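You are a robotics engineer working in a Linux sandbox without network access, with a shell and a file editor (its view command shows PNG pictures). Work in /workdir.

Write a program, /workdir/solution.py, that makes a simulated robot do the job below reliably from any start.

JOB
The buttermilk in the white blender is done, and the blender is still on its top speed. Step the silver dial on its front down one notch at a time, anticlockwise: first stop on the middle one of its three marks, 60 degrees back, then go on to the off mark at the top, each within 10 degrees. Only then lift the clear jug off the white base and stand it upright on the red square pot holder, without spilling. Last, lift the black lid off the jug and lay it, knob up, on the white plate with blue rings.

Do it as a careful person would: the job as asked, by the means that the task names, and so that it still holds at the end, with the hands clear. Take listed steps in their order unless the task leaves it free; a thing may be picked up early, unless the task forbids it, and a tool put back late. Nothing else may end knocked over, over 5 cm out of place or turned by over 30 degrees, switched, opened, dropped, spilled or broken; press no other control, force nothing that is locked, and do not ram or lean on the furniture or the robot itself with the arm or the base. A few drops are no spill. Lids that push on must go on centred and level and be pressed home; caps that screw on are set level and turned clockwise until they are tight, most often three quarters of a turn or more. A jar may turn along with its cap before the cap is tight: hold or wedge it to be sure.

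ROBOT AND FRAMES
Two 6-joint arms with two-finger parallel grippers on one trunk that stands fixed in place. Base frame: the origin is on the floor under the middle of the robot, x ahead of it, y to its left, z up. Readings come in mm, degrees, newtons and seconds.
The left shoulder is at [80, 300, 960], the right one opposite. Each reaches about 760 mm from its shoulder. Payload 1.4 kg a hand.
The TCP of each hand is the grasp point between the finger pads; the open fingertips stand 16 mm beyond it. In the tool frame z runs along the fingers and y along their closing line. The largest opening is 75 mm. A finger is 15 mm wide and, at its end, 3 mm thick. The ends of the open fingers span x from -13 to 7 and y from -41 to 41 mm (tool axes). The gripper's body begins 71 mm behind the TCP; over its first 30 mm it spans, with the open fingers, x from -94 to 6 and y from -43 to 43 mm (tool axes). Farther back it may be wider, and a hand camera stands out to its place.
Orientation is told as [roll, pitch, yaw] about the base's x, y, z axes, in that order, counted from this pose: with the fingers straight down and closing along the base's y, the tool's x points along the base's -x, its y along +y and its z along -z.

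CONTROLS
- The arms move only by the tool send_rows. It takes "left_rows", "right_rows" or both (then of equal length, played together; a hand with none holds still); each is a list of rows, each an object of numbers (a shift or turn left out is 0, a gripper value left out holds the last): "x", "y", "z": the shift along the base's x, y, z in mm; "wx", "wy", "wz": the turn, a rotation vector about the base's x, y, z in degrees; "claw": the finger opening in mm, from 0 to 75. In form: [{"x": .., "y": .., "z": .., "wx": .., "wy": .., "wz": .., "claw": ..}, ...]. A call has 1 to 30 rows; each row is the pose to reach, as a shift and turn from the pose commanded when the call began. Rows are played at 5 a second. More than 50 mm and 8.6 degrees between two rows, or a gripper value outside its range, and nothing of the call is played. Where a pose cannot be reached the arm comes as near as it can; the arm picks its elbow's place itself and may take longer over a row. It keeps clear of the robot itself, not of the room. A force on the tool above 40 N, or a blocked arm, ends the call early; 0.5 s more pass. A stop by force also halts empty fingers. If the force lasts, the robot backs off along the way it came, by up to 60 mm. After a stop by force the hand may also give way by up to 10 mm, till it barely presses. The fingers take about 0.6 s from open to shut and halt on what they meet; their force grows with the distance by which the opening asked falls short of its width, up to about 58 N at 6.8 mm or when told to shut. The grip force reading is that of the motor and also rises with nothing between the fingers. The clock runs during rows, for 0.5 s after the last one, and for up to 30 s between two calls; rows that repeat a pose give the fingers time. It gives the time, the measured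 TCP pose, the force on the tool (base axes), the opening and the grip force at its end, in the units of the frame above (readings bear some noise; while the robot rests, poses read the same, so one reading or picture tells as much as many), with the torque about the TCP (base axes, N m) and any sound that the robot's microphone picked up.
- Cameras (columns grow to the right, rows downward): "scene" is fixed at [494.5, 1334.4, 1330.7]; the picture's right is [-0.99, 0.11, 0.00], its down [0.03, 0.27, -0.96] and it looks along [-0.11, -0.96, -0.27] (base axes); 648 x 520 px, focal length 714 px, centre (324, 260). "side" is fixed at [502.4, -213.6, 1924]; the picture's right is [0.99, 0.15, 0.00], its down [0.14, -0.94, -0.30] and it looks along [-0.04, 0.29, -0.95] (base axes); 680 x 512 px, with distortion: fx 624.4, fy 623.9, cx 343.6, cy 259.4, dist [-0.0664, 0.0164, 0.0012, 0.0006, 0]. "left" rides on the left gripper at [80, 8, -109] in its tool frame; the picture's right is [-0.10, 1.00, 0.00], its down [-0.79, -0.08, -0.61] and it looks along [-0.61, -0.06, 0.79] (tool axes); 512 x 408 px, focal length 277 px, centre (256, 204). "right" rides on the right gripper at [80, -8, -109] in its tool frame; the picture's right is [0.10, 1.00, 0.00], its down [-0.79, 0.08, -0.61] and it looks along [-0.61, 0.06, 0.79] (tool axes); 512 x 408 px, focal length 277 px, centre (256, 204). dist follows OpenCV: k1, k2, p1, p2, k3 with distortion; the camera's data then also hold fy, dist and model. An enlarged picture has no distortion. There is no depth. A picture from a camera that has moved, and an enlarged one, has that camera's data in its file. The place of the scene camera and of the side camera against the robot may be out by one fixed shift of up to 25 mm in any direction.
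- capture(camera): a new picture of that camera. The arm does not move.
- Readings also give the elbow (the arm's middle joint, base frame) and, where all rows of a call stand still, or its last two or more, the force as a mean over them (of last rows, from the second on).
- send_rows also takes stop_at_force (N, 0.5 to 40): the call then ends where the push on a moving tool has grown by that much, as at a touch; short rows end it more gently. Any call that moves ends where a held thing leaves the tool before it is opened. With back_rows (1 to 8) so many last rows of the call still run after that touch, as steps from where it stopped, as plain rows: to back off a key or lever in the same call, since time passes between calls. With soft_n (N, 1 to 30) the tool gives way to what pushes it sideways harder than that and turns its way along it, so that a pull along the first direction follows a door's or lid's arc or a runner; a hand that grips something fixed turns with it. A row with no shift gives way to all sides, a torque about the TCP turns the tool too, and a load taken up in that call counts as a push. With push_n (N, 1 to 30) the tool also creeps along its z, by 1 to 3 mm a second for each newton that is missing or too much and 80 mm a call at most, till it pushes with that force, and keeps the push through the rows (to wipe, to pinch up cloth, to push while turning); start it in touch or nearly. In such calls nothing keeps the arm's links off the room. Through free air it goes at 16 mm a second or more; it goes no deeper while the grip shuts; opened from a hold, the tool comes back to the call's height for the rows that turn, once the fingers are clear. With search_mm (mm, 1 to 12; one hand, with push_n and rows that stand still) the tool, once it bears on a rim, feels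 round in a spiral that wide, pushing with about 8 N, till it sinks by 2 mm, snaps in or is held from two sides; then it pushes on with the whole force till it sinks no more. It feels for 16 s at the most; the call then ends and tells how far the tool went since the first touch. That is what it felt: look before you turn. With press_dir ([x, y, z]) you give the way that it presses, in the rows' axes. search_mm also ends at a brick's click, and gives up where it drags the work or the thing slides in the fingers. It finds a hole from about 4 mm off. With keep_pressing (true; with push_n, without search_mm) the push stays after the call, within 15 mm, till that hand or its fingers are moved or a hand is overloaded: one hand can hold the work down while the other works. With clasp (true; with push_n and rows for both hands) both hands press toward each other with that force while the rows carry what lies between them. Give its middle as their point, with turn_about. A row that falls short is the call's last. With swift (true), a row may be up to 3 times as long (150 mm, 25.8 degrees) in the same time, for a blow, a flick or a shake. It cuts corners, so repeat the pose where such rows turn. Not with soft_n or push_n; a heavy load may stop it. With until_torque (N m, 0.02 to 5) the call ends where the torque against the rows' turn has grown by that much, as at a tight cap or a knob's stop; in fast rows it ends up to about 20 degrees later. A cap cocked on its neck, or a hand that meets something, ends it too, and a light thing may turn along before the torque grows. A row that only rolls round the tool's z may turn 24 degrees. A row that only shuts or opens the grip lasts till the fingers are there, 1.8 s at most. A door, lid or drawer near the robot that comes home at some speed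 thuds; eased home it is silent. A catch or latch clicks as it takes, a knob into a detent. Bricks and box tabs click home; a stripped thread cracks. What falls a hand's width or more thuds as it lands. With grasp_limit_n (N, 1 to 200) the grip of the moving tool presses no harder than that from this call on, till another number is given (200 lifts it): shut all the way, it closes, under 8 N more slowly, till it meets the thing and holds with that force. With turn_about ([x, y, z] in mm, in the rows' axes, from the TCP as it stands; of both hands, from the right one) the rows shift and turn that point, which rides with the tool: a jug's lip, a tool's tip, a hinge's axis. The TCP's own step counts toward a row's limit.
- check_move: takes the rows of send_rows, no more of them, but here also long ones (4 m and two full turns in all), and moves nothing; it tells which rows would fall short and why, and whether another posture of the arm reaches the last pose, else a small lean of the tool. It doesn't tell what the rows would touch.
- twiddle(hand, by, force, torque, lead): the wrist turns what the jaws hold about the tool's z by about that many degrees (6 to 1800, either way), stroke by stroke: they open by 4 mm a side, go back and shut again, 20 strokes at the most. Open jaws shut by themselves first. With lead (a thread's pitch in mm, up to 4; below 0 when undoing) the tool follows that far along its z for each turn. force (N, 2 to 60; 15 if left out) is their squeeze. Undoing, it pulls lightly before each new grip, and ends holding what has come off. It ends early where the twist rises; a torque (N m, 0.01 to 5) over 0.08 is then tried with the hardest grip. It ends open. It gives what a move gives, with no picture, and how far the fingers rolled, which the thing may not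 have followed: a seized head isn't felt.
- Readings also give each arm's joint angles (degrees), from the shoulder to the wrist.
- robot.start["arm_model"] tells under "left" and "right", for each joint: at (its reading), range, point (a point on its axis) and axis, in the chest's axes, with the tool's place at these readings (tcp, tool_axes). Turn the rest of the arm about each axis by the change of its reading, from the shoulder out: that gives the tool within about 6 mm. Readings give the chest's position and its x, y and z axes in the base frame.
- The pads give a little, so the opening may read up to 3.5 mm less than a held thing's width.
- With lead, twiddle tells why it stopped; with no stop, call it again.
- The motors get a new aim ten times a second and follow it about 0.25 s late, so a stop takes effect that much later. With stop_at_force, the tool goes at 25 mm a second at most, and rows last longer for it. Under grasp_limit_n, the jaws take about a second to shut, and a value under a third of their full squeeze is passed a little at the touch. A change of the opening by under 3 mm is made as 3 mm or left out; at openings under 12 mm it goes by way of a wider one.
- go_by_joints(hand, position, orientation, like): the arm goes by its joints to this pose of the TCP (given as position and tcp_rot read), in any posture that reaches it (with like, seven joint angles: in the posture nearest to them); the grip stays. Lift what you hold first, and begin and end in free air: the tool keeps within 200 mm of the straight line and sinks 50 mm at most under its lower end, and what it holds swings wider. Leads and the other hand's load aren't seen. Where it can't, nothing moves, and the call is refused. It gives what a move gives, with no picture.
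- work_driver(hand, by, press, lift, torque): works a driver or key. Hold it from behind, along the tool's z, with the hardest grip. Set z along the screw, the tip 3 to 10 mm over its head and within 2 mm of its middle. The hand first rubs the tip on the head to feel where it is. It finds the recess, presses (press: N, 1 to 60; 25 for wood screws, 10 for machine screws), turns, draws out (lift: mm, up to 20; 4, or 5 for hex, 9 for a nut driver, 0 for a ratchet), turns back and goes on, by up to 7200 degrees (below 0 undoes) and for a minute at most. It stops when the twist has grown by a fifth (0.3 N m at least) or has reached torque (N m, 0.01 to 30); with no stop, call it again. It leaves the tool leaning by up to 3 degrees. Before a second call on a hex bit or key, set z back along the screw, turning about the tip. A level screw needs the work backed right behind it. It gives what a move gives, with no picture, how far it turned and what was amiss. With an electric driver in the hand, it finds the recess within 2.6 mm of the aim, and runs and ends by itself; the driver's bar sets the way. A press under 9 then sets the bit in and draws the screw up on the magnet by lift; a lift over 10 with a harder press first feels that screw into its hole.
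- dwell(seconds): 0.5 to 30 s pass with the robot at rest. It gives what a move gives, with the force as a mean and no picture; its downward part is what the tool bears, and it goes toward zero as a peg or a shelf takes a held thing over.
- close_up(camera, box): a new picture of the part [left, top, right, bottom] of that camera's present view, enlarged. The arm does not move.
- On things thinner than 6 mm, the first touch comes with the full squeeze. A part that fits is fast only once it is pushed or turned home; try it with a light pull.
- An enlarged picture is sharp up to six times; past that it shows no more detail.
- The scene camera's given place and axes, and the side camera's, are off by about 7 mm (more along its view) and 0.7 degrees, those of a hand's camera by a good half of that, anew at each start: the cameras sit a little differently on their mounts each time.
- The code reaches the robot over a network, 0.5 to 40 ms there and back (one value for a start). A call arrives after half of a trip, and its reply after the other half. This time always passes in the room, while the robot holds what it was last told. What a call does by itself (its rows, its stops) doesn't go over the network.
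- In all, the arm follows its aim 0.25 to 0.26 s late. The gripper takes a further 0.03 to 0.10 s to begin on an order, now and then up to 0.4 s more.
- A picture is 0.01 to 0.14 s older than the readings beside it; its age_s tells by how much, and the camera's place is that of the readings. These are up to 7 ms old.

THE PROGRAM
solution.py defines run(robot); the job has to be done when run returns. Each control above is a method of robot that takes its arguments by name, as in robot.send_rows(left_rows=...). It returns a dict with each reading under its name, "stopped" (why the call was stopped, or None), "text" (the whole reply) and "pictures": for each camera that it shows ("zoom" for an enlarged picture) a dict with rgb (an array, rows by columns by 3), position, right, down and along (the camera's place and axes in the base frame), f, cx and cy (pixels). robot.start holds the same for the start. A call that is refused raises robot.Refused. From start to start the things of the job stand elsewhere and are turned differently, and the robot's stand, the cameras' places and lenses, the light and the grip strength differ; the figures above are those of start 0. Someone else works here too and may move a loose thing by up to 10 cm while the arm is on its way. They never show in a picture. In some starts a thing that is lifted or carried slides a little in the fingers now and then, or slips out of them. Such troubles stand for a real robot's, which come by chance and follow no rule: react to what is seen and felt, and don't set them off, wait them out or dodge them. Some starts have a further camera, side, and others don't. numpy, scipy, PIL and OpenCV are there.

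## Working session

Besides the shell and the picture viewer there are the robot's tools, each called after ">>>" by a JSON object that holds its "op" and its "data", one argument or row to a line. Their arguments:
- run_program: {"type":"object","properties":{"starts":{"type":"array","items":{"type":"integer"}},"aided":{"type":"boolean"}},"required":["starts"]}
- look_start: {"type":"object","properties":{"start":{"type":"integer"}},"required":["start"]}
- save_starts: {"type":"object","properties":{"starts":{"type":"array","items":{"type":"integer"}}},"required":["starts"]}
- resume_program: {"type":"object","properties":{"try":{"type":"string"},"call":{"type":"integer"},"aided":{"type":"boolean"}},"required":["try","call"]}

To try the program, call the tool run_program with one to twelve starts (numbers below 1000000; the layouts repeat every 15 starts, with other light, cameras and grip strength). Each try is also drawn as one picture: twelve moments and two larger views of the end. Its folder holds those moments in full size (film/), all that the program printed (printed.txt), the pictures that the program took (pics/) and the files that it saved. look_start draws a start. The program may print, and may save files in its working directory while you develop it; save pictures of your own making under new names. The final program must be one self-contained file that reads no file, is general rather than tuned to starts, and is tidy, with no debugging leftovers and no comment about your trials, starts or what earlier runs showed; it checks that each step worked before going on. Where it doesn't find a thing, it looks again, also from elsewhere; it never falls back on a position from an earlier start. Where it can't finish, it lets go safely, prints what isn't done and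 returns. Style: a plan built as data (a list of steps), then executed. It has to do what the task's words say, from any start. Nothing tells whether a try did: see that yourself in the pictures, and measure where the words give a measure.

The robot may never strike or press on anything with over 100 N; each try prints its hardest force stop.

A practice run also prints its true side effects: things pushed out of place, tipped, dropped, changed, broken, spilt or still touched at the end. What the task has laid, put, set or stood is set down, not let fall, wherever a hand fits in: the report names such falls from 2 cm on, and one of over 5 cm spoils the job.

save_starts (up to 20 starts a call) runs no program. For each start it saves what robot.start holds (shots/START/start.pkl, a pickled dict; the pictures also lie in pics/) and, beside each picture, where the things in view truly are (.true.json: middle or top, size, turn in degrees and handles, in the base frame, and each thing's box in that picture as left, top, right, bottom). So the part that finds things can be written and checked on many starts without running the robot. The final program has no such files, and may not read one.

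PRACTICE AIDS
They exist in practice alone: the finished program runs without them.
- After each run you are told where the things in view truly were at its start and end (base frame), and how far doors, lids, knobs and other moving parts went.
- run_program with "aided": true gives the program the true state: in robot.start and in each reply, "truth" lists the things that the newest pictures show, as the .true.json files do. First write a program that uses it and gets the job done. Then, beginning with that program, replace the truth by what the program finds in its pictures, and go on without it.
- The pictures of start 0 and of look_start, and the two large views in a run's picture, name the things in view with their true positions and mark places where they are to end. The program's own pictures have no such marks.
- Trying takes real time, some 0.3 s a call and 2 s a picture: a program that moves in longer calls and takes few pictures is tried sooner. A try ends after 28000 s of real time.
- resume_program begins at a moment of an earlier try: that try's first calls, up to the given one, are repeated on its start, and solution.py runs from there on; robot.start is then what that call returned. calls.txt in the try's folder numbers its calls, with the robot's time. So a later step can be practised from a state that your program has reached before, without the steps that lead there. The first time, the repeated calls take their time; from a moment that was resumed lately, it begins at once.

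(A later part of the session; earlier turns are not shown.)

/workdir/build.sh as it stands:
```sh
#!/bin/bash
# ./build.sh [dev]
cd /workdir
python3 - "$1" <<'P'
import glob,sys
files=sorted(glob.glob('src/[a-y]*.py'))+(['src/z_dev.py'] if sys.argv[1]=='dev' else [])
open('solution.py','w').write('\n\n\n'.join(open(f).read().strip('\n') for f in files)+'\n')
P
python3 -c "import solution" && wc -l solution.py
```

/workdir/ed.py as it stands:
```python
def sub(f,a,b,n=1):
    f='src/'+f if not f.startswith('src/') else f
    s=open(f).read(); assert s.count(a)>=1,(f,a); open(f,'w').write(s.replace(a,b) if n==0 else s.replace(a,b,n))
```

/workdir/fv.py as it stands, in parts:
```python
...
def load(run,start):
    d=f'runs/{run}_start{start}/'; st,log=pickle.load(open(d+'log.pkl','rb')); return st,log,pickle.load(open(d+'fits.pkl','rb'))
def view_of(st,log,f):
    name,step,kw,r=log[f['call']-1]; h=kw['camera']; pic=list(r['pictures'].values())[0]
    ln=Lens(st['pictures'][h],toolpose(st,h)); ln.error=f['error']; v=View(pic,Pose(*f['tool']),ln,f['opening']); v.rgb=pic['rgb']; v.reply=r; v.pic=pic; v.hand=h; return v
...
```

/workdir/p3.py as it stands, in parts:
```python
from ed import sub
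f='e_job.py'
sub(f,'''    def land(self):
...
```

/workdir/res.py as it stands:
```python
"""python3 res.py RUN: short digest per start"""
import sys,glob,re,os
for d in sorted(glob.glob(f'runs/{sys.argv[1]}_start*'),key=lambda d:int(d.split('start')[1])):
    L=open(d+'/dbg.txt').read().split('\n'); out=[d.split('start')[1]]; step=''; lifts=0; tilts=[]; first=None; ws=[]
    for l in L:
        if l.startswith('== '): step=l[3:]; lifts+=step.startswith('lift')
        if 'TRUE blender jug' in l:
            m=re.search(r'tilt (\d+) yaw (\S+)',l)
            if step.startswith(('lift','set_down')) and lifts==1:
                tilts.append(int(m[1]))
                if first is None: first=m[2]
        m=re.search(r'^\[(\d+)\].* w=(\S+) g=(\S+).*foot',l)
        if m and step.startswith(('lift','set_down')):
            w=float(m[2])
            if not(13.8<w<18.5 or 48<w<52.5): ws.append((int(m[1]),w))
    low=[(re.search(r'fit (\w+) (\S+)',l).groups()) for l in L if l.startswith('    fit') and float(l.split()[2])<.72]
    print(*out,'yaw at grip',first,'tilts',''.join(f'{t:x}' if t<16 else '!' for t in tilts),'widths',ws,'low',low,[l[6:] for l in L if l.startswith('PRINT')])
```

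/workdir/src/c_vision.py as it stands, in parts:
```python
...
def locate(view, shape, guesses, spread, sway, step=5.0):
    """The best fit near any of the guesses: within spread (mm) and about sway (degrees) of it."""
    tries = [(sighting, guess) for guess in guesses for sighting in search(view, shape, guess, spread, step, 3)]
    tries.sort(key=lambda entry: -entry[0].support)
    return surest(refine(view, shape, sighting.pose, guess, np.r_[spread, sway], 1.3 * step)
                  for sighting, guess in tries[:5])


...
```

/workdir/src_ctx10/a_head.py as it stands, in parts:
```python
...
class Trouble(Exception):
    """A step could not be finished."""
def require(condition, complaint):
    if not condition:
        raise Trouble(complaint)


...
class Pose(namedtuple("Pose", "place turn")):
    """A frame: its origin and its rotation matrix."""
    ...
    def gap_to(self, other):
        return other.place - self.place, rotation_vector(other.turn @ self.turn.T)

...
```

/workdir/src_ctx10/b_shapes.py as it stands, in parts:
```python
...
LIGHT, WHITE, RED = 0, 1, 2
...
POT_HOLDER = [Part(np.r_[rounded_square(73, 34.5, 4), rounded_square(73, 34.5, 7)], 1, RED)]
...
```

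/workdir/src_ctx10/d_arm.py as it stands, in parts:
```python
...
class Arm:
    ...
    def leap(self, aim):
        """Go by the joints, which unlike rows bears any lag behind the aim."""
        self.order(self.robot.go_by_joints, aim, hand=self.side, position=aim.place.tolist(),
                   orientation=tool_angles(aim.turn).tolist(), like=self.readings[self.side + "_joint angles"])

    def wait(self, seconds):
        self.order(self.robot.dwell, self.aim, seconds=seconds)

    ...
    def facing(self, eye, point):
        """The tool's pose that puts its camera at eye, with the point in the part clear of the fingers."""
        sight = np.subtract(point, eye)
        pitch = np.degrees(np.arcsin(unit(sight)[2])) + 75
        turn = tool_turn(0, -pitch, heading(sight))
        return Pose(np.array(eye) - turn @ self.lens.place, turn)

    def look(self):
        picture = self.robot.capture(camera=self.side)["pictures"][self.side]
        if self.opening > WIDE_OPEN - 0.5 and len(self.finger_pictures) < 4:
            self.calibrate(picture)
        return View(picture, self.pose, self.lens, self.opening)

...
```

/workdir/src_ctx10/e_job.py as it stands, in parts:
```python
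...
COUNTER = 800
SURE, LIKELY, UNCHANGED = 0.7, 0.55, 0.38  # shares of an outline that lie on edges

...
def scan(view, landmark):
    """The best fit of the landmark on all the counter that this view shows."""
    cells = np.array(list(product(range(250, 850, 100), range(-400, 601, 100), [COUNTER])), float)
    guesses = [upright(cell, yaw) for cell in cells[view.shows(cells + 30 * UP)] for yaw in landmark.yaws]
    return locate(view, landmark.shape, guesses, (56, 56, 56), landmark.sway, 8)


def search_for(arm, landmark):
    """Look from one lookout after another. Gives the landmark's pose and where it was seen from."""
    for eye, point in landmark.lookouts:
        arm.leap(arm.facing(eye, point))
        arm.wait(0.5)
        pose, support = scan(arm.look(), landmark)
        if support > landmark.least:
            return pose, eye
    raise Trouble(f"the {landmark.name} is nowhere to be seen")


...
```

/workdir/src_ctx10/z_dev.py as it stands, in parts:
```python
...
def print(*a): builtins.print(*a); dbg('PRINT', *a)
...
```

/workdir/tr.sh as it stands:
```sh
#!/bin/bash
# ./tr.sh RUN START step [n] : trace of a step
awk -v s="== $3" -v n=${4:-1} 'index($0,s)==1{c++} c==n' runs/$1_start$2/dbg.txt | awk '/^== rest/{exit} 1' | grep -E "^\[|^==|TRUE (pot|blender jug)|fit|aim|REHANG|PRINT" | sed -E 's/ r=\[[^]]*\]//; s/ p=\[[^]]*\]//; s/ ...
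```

```bash
cd /workdir && python3 res.py 051; ./tr.sh 051 75 lift | head -60
```

```text
75 yaw at grip None tilts  widths [] low [('HELD_JUG', '0.67'), ('HELD_JUG', '0.58'), ('HELD_JUG', '0.20'), ('COLLAR', '0.28'), ('COLLAR', '0.63')] ['Done.']
76 yaw at grip None tilts  widths [] low [('HELD_JUG', '0.30'), ('HELD_JUG', '0.60'), ('COLLAR', '0.36'), ('COLLAR', '0.31'), ('HELD_JUG', '0.61'), ('COLLAR', '0.70'), ('HELD_JUG', '0.63'), ('COLLAR', '0.71'), ('COLLAR', '0.48')] ['Done.']
77 yaw at grip None tilts  widths [] low [('HELD_JUG', '0.58'), ('HELD_JUG', '0.59'), ('HELD_JUG', '0.57'), ('COLLAR', '0.65'), ('HELD_JUG', '0.57'), ('LID_TOP', '0.66')] ['Done.']
78 yaw at grip None tilts  widths [] low [('HELD_JUG', '0.50'), ('HELD_JUG', '0.51'), ('HELD_JUG', '0.51'), ('HELD_JUG', '0.49'), ('COLLAR', '0.51'), ('HELD_JUG', '0.51')] ['Done.']
79 yaw at grip None tilts  widths [] low [('HELD_JUG', '0.54'), ('HELD_JUG', '0.54'), ('HELD_JUG', '0.54'), ('HELD_JUG', '0.57'), ('COLLAR', '0.63'), ('HELD_JUG', '0.56'), ('LID_TOP', '0.64')] ['Done.']
80 yaw at grip None tilts  widths [] low [('HELD_JUG', '0.50'), ('HELD_JUG', '0.47'), ('HELD_JUG', '0.47'), ('HELD_JUG', '0.47')] ['Done.']
81 yaw at grip None tilts  widths [(80, 29.4)] low [('HELD_JUG', '0.22'), ('COLLAR', '0.45'), ('COLLAR', '0.28'), ('COLLAR', '0.23'), ('POT_HOLDER', '0.71'), ('COLLAR', '0.58'), ('COLLAR', '0.49'), ('POT_HOLDER', '0.71'), ('COLLAR', '0.70'), ('COLLAR', '0.55'), ('COLLAR', '0.65'), ('COLLAR', '0.21'), ('COLLAR', '0.71'), ('POT_HOLDER', '0.69'), ('HELD_JUG', '0.66'), ('COLLAR', '0.46'), ('HELD_JUG', '0.70'), ('COLLAR', '0.66'), ('HELD_JUG', '0.71'), ('HELD_JUG', '0.67')] ['Looking again: the pot holder has been moved.', 'Done.']
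82 yaw at grip None tilts  widths [] low [('HELD_JUG', '0.48'), ('HELD_JUG', '0.46'), ('COLLAR', '0.67'), ('COLLAR', '0.33'), ('HELD_JUG', '0.53'), ('COLLAR', '0.55'), ('HELD_JUG', '0.53'), ('HELD_JUG', '0.54')] ['Done.']

== lift
[72] t=92.2 J w=15.0 g=58.1 q=[ 14.4  33.   82.2 -24.1 102.1   1.4] foot=[653.1 -63.1 970.2] aim [651.3 -61.1 966.5] lag [ 1.8 -2.   3.7] rake [ 0. -0. -0.]
[73] t=93.0 J w=15.0 g=58.2 q=[ 14.3  32.9  82.2 -24.3 101.8   2.5] foot=[653.2 -60.2 973.7] aim [651.3 -61.1 966.5] lag [1.9 0.9 7.2] rake [ 0. -0. -0.]
[74] t=93.9 J w=15.0 g=57.9 q=[ 14.6  30.3  92.1 -39.2 102.5   2.1] foot=[654.  -60.3 979.2] aim [651.3 -61.1 987.7] lag [ 2.7  0.8 -8.6] rake [ 0.4 -9.6 -0.2]
[75] t=94.8 J w=15.0 g=57.7 q=[ 15.   28.6 100.  -53.6 102.7  -1. ] foot=[653.1 -64.4 987.6] aim [ 651.3  -61.1 1009. ] lag [  1.8  -3.3 -21.4] rake [  0.8 -19.1  -0.3]
[76] t=95.7 J w=15.0 g=58.2 q=[ 15.1  26.6  99.  -50.7 102.7  -1.1] foot=[ 650.8  -64.7 1004.4] aim [ 651.3  -61.1 1030.2] lag [ -0.5  -3.6 -25.8] rake [  0.8 -19.   -0.3]
[77] t=96.5 J w=15.0 g=58.1 q=[ 15.2  25.2  98.8 -50.8 102.9  -1.6] foot=[ 650.   -65.5 1020.8] aim [ 651.3  -61.1 1051.5] lag [ -1.2  -4.4 -30.7] rake [  1.  -22.   -0.3]
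[78] t=96.5 capture right
    fit HELD_JUG 0.67 at [ 641.3 -176.3 1131. ] moved [9.  2.2 0.5] rot [  0.9 -17.   10.8] 0.9s
[79] t=98.1 J w=15.0 g=57.9 q=[ 15.2  24.3  95.6 -47.9 102.9  -1.6] foot=[ 653.7  -64.1 1045.2] aim [ 651.3  -61.1 1071.5] lag [  2.4  -2.9 -26.3] rake [  1.  -22.   -0.3]
[80] t=98.1 capture right
    fit HELD_JUG 0.58 at [ 637.9 -177.5 1152.1] moved [ 4.1  0.2 -1.8] rot [  2.1 -20.7   7.9] 1.1s
[81] t=100.0 J w=15.0 g=57.5 q=[ 17.6  21.5  98.1 -48.9 104.1  -1.6] foot=[ 636.5  -45.3 1058.5] aim [ 633.9  -45.5 1072. ] lag [  2.6   0.2 -13.5] rake [  1.3 -22.   -0.3]
[82] t=100.8 J w=14.7 g=58.2 q=[ 20.   19.5 100.2 -49.5 105.2  -2.4] foot=[ 620.8  -28.7 1062.6] aim [ 616.5  -29.8 1072.6] lag [  4.4   1.1 -10. ] rake [  1.7 -21.9  -0.3]
[83] t=101.7 J w=14.7 g=57.9 q=[ 22.4  17.4 102.8 -49.7 106.6  -3.1] foot=[ 602.3  -13.6 1060.3] aim [ 599.1  -14.2 1073.1] lag [  3.2   0.6 -12.8] rake [  2.  -21.9  -0.3]
[84] t=102.6 J w=14.7 g=58.2 q=[ 25.1  15.6 104.9 -50.3 108.2  -3.7] foot=[ 585.5    2.9 1062.9] aim [ 581.7    1.4 1073.7] lag [  3.8   1.5 -10.8] rake [  2.3 -21.9  -0.3]
[85] t=103.4 J w=14.7 g=58.1 q=[ 27.6  13.9 107.  -51.  109.8  -4.4] foot=[ 568.2   17.3 1063.3] aim [ 564.3   17.1 1074.2] lag [  3.9   0.2 -10.9] rake [  2.7 -21.8  -0.3]
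[86] t=104.3 J w=14.7 g=57.6 q=[ 30.5  12.6 108.7 -51.9 111.5  -5.2] foot=[ 551.3   33.5 1064.5] aim [ 546.9   32.7 1074.8] lag [  4.4   0.8 -10.2] rake [  3.  -21.8  -0.3]
[87] t=105.2 J w=14.7 g=58.2 q=[ 33.5  11.3 109.9 -52.2 113.5  -6.2] foot=[ 533.1   50.1 1066.5] aim [ 529.5   48.3 1075.3] lag [ 3.7  1.7 -8.8] rake [  3.4 -21.7  -0.3]
[88] t=106.0 J w=14.7 g=58.2 q=[ 36.3  10.1 111.4 -52.6 114.9  -6.9] foot=[ 514.4   65.1 1065.9] aim [ 512.1   64.  1075.8] lag [ 2.3  1.2 -9.9] rake [  3.7 -21.7  -0.3]
[89] t=106.9 J w=14.7 g=57.8 q=[ 39.4   9.3 112.2 -52.8 116.9  -7.8] foot=[ 496.7   81.  1066.3] aim [ 494.7   79.6 1076.4] lag [  2.    1.4 -10.1] rake [  4.1 -21.6  -0.3]
[90] t=107.8 J w=14.7 g=57.6 q=[ 42.6   8.6 112.7 -53.4 119.1  -8.6] foot=[ 478.7   97.3 1069.6] aim [ 477.3   95.2 1076.9] lag [ 1.5  2.  -7.4] rake [  4.4 -21.5  -0.3]
[91] t=108.7 J w=14.7 g=57.8 q=[ 45.8   8.6 113.  -54.2 121.   -9.9] foot=[ 461.4  113.5 1069.1] aim [ 459.9  110.9 1077.5] lag [ 1.5  2.6 -8.3] rake [  4.8 -21.5  -0.3]
== set_down
[92] t=108.7 close_up left
    fit POT_HOLDER 0.99 at [462.7  94.9 805.5] moved [ 0.3  0.3 -0. ] rot [-2.1  0.9 -1.7] 0.6s
[93] t=110.1 J w=14.7 g=58.0 q=[ 45.7   8.6 116.4 -59.2 121.   -9.9] foot=[ 460.   111.1 1062.4] aim [ 459.9  110.9 1055.7] lag [0.2 0.2 6.7] rake [  4.8 -21.5  -0.3]
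[94] t=110.9 J w=14.7 g=58.1 q=[ 45.8  10.6 119.5 -64.3 121.  -10. ] foot=[ 459.6  111.4 1039.8] aim [ 459.9  110.9 1033.9] lag [-0.3  0.5  5.9] rake [  4.8 -21.5  -0.3]
[95] t=111.8 J w=14.7 g=58.6 q=[ 45.8  13.2 122.2 -69.6 121.  -10.1] foot=[ 459.9  111.6 1016.9] aim [ 459.9  110.9 1012.2] lag [0.1 0.7 4.8] rake [  4.8 -21.5  -0.3]
[96] t=112.7 J w=14.7 g=58.0 q=[ 45.6  14.9 123.1 -70.1 121.1  -9. ] foot=[459.8 111.  997.5] aim [459.9 110.9 990.4] lag [-0.1  0.1  7.1] rake [  4.3 -19.5  -0.3]
[97] t=113.6 J w=14.7 g=58.2 q=[ 45.4  17.  123.9 -70.8 121.3  -7.5] foot=[458.4 112.6 976.1] aim [459.9 110.9 968.6] lag [-1.4  1.8  7.4] rake [  3.9 -17.6  -0.3]
[98] t=114.5 J w=14.7 g=58.1 q=[ 45.1  19.4 124.2 -71.2 121.4  -6.3] foot=[459.5 112.7 954.6] aim [459.9 110.9 946.9] lag [-0.4  1.8  7.8] rake [  3.5 -15.6  -0.3]
[99] t=115.5 dwell 
[100] t=115.5 capture right
    fit HELD_JUG 0.20 at [ 461.4   -5.1 1062. ] moved [-5.  -2.7 -0.8] rot [  1.5 -13.4  22.4] 1.2s
    fit HELD_JUG 0.80 at [ 460.9   10.6 1058.3] moved  rot [ 8.  -8.3  4.5] 4.8s
    REHANG lean [4.9 7.6 0. ] |9| place [469.1 134.8 951.4] tcp in jug [  29.9 -116.8  124.1] pivot [-17.7  10.    4.4]
[101] t=115.5 close_up left
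    fit COLLAR 0.83 at [433.9 102.7 931.9] moved [-38.9 -20.7 -19.4] rot [-0.7  1.4  4.6] 0.7s
    fit COLLAR 0.82 at [433.8 102.7 931.8] moved [-23. -17. -20.] rot [-0.6  1.5  4.4] 0.7s
    fit COLLAR 0.86 at [437.2  99.9 930.5] moved [-51.4 -27.2 -22.7] rot [-0.9 -0.2  4.6] 0.6s
    fit COLLAR 0.82 at [433.9 102.6 931.6] moved [ -7.3 -13.4 -22.9] rot [-0.5  1.6  4.3] 0.6s
    fit COLLAR 0.28 at [461.4  99.2 924.4] moved [-42.7 -31.4 -32.9] rot [  9.  -17.6   5.3] 0.7s
    fit POT_HOLDER 0.98 at [462.5  95.6 805.5] moved [-0.3  0.6 -0. ] rot [-2.1  0.9 -1.8] 0.7s
    REHANG lean [-2.  16.1  0. ] |16| place [451.9 120.6 934.8] tcp in jug [  29.9 -116.8  124.1] pivot [-33.6  -3.8 -11.9]
[102] t=124.7 J w=14.7 g=58.2 q=[ 43.1  23.4 122.7 -71.5 120.4  -4.3] foot=[465.8 118.  914.5] aim [466.5 118.2 907.8] lag [-0.7 -0.2  6.7] rake [  3.  -13.7  -0.2]
[103] t=125.7 J w=14.7 g=58.1 q=[ 41.4  27.4 119.3 -70.7 118.8  -2.6] foot=[482.  121.  902.2] aim [480.8 117.6 888.1] lag [ 1.3  3.4 14. ] rake [  2.6 -11.7  -0.2]
[104] t=126.7 dwell 
[105] t=126.7 capture right
    fit HELD_JUG 0.82 at [ 495.9    6.3 1023.1] moved [-0.7 -3.3 -1.2] rot [ 8.2 -5.2  4.5] 0.8s
[106] t=126.7 close_up left
    fit COLLAR 0.82 at [463.6 102.5 900.5] moved [-0.7  0.9  1.5] rot [0.3 4.3 4.1] 0.3s
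    fit COLLAR 0.81 at [463.1 102.8 900.9] moved [15.7  5.2 -2.3] rot [0.2 4.3 4.3] 0.2s
    fit COLLAR 0.87 at [466.3 100.5 898. ] moved [-15.3  -5.    0.7] rot [1.3 4.6 3.9] 0.3s
    fit COLLAR 0.63 at [452.  108.8 907.8] moved [20.7 15.1 -1.8] rot [-2.4 10.4  4.7] 0.3s
    fit COLLAR 0.83 at [467.7  99.4 896.8] moved [-31.1  -9.9  -1.3] rot [1.9 4.1 3.9] 0.3s
    fit POT_HOLDER 0.98 at [462.3  95.4 805.5] moved [-0.2 -0.2  0. ] rot [-2.1  0.9 -2. ] 0.4s
    REHANG lean [-0.2 15.2  0. ] |15| place [481.5 121.4 904.2] tcp in jug [  29.9 -116.8  124.1] pivot [-32.5  -0.1  -5.9]
[107] t=130.3 J w=14.7 g=58.2 q=[ 41.2  28.4 119.3 -71.2 118.7  -2.5] foot=[482.1 120.7 894.6] aim [479.7 116.1 881.2] lag [ 2.4  4.5 13.5] rake [  2.6 -11.6  -0.2]
```

```bash
cd /workdir && python3 - <<'E'
from ed import sub
sub('e_job.py','''SURE, LIKELY, UNCHANGED = 0.7, 0.55, 0.38  # shares''','''PLAIN, SURE, LIKELY, UNCHANGED = 0.85, 0.7, 0.55, 0.38  # shares''')
sub('e_job.py','''    """Look from one lookout after another. Gives the landmark's pose and where it was seen from."""
    for eye, point in landmark.lookouts:
        arm.leap(arm.facing(eye, point))
        arm.wait(0.5)
        pose, support = scan(arm.look(), landmark)
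        if support > landmark.least:
            return pose, eye
    raise Trouble(f"the {landmark.name} is nowhere to be seen")
''','''    """Look from one lookout after another till it shows plainly. Gives its pose and the best lookout."""
    sightings = {}
    for eye, point in landmark.lookouts:
        arm.leap(arm.facing(eye, point))
        arm.wait(0.5)
        sightings[eye] = scan(arm.look(), landmark)
        if sightings[eye].support > PLAIN:
            break
    eye = max(sightings, key=lambda eye: sightings[eye].support)
    require(sightings[eye].support > landmark.least, f"the {landmark.name} is nowhere to be seen")
    return sightings[eye].pose, eye
''')
E
cat > m22.py <<'E'
from fv import *
for d in sorted(glob.glob('runs/05[01]_start*')):
    run,start=d[5:].split('_start')
    st,log,fits=load(run,start)
    fs=[f for f in fits if f['name']=='POT_HOLDER' and len(f['guesses'])==1]
    out=[]
    for f in fs[:1]:
        v=view_of(st,log,f); p=Pose(*f['pose'])
        s=locate(v,POT_HOLDER,[Pose(*g) for g in f['guesses']],f['spread'],f['sway'],f['step'])
        print(run,start,f"{f['support']:.2f} {s.support:.2f}",np.round(s.pose.place-p.place,1),np.round(p.gap_to(s.pose)[1],1))
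E
python3 m22.py
```

```text
050 23 0.98 0.98 [ 1.8 -1.6 -2. ] [-0.  -0.1  0.2]
050 41 1.00 1.00 [-0.   0.1  0.1] [-0.  0. -0.]
050 47 0.98 0.98 [ 0.5 -0.3 -0.5] [-0.1  0.2 -0. ]
050 52 0.98 1.00 [ 1.3 -0.7 -1. ] [-0.   0.2 -0.1]
050 57 0.98 0.98 [ 0.3 -0.4 -0.3] [ 0.1  0.  -0.1]
050 73 0.99 1.00 [ 1.  -1.  -1.2] [ 0.1  0.1 -0.1]
051 75 0.99 0.98 [ 0.5 -0.4 -0.6] [0.1 0.  0.1]
051 76 0.99 0.99 [-0.   0.1 -0. ] [ 0.   0.1 -0. ]
051 77 0.98 0.98 [ 0.3 -0.1 -0.3] [-0.   0.1 -0. ]
051 78 0.98 0.98 [ 1.  -1.2 -1.2] [ 0.2  0.1 -0.1]
051 79 0.99 1.00 [ 0.4 -0.6 -0.5] [0.1 0.1 0.2]
051 80 0.98 0.98 [ 0.9 -0.7 -0.8] [ 0.1 -0.   0.3]
051 81 0.77 0.00 [ 10.9 -17.8  -5.1] [-0.4 -1.  -0.4]
051 82 1.00 1.00 [ 0.2 -0.1 -0.2] [-0.   0.1 -0. ]
```

```bash
cd /workdir && ./build.sh dev
```

```text
1265 solution.py
```

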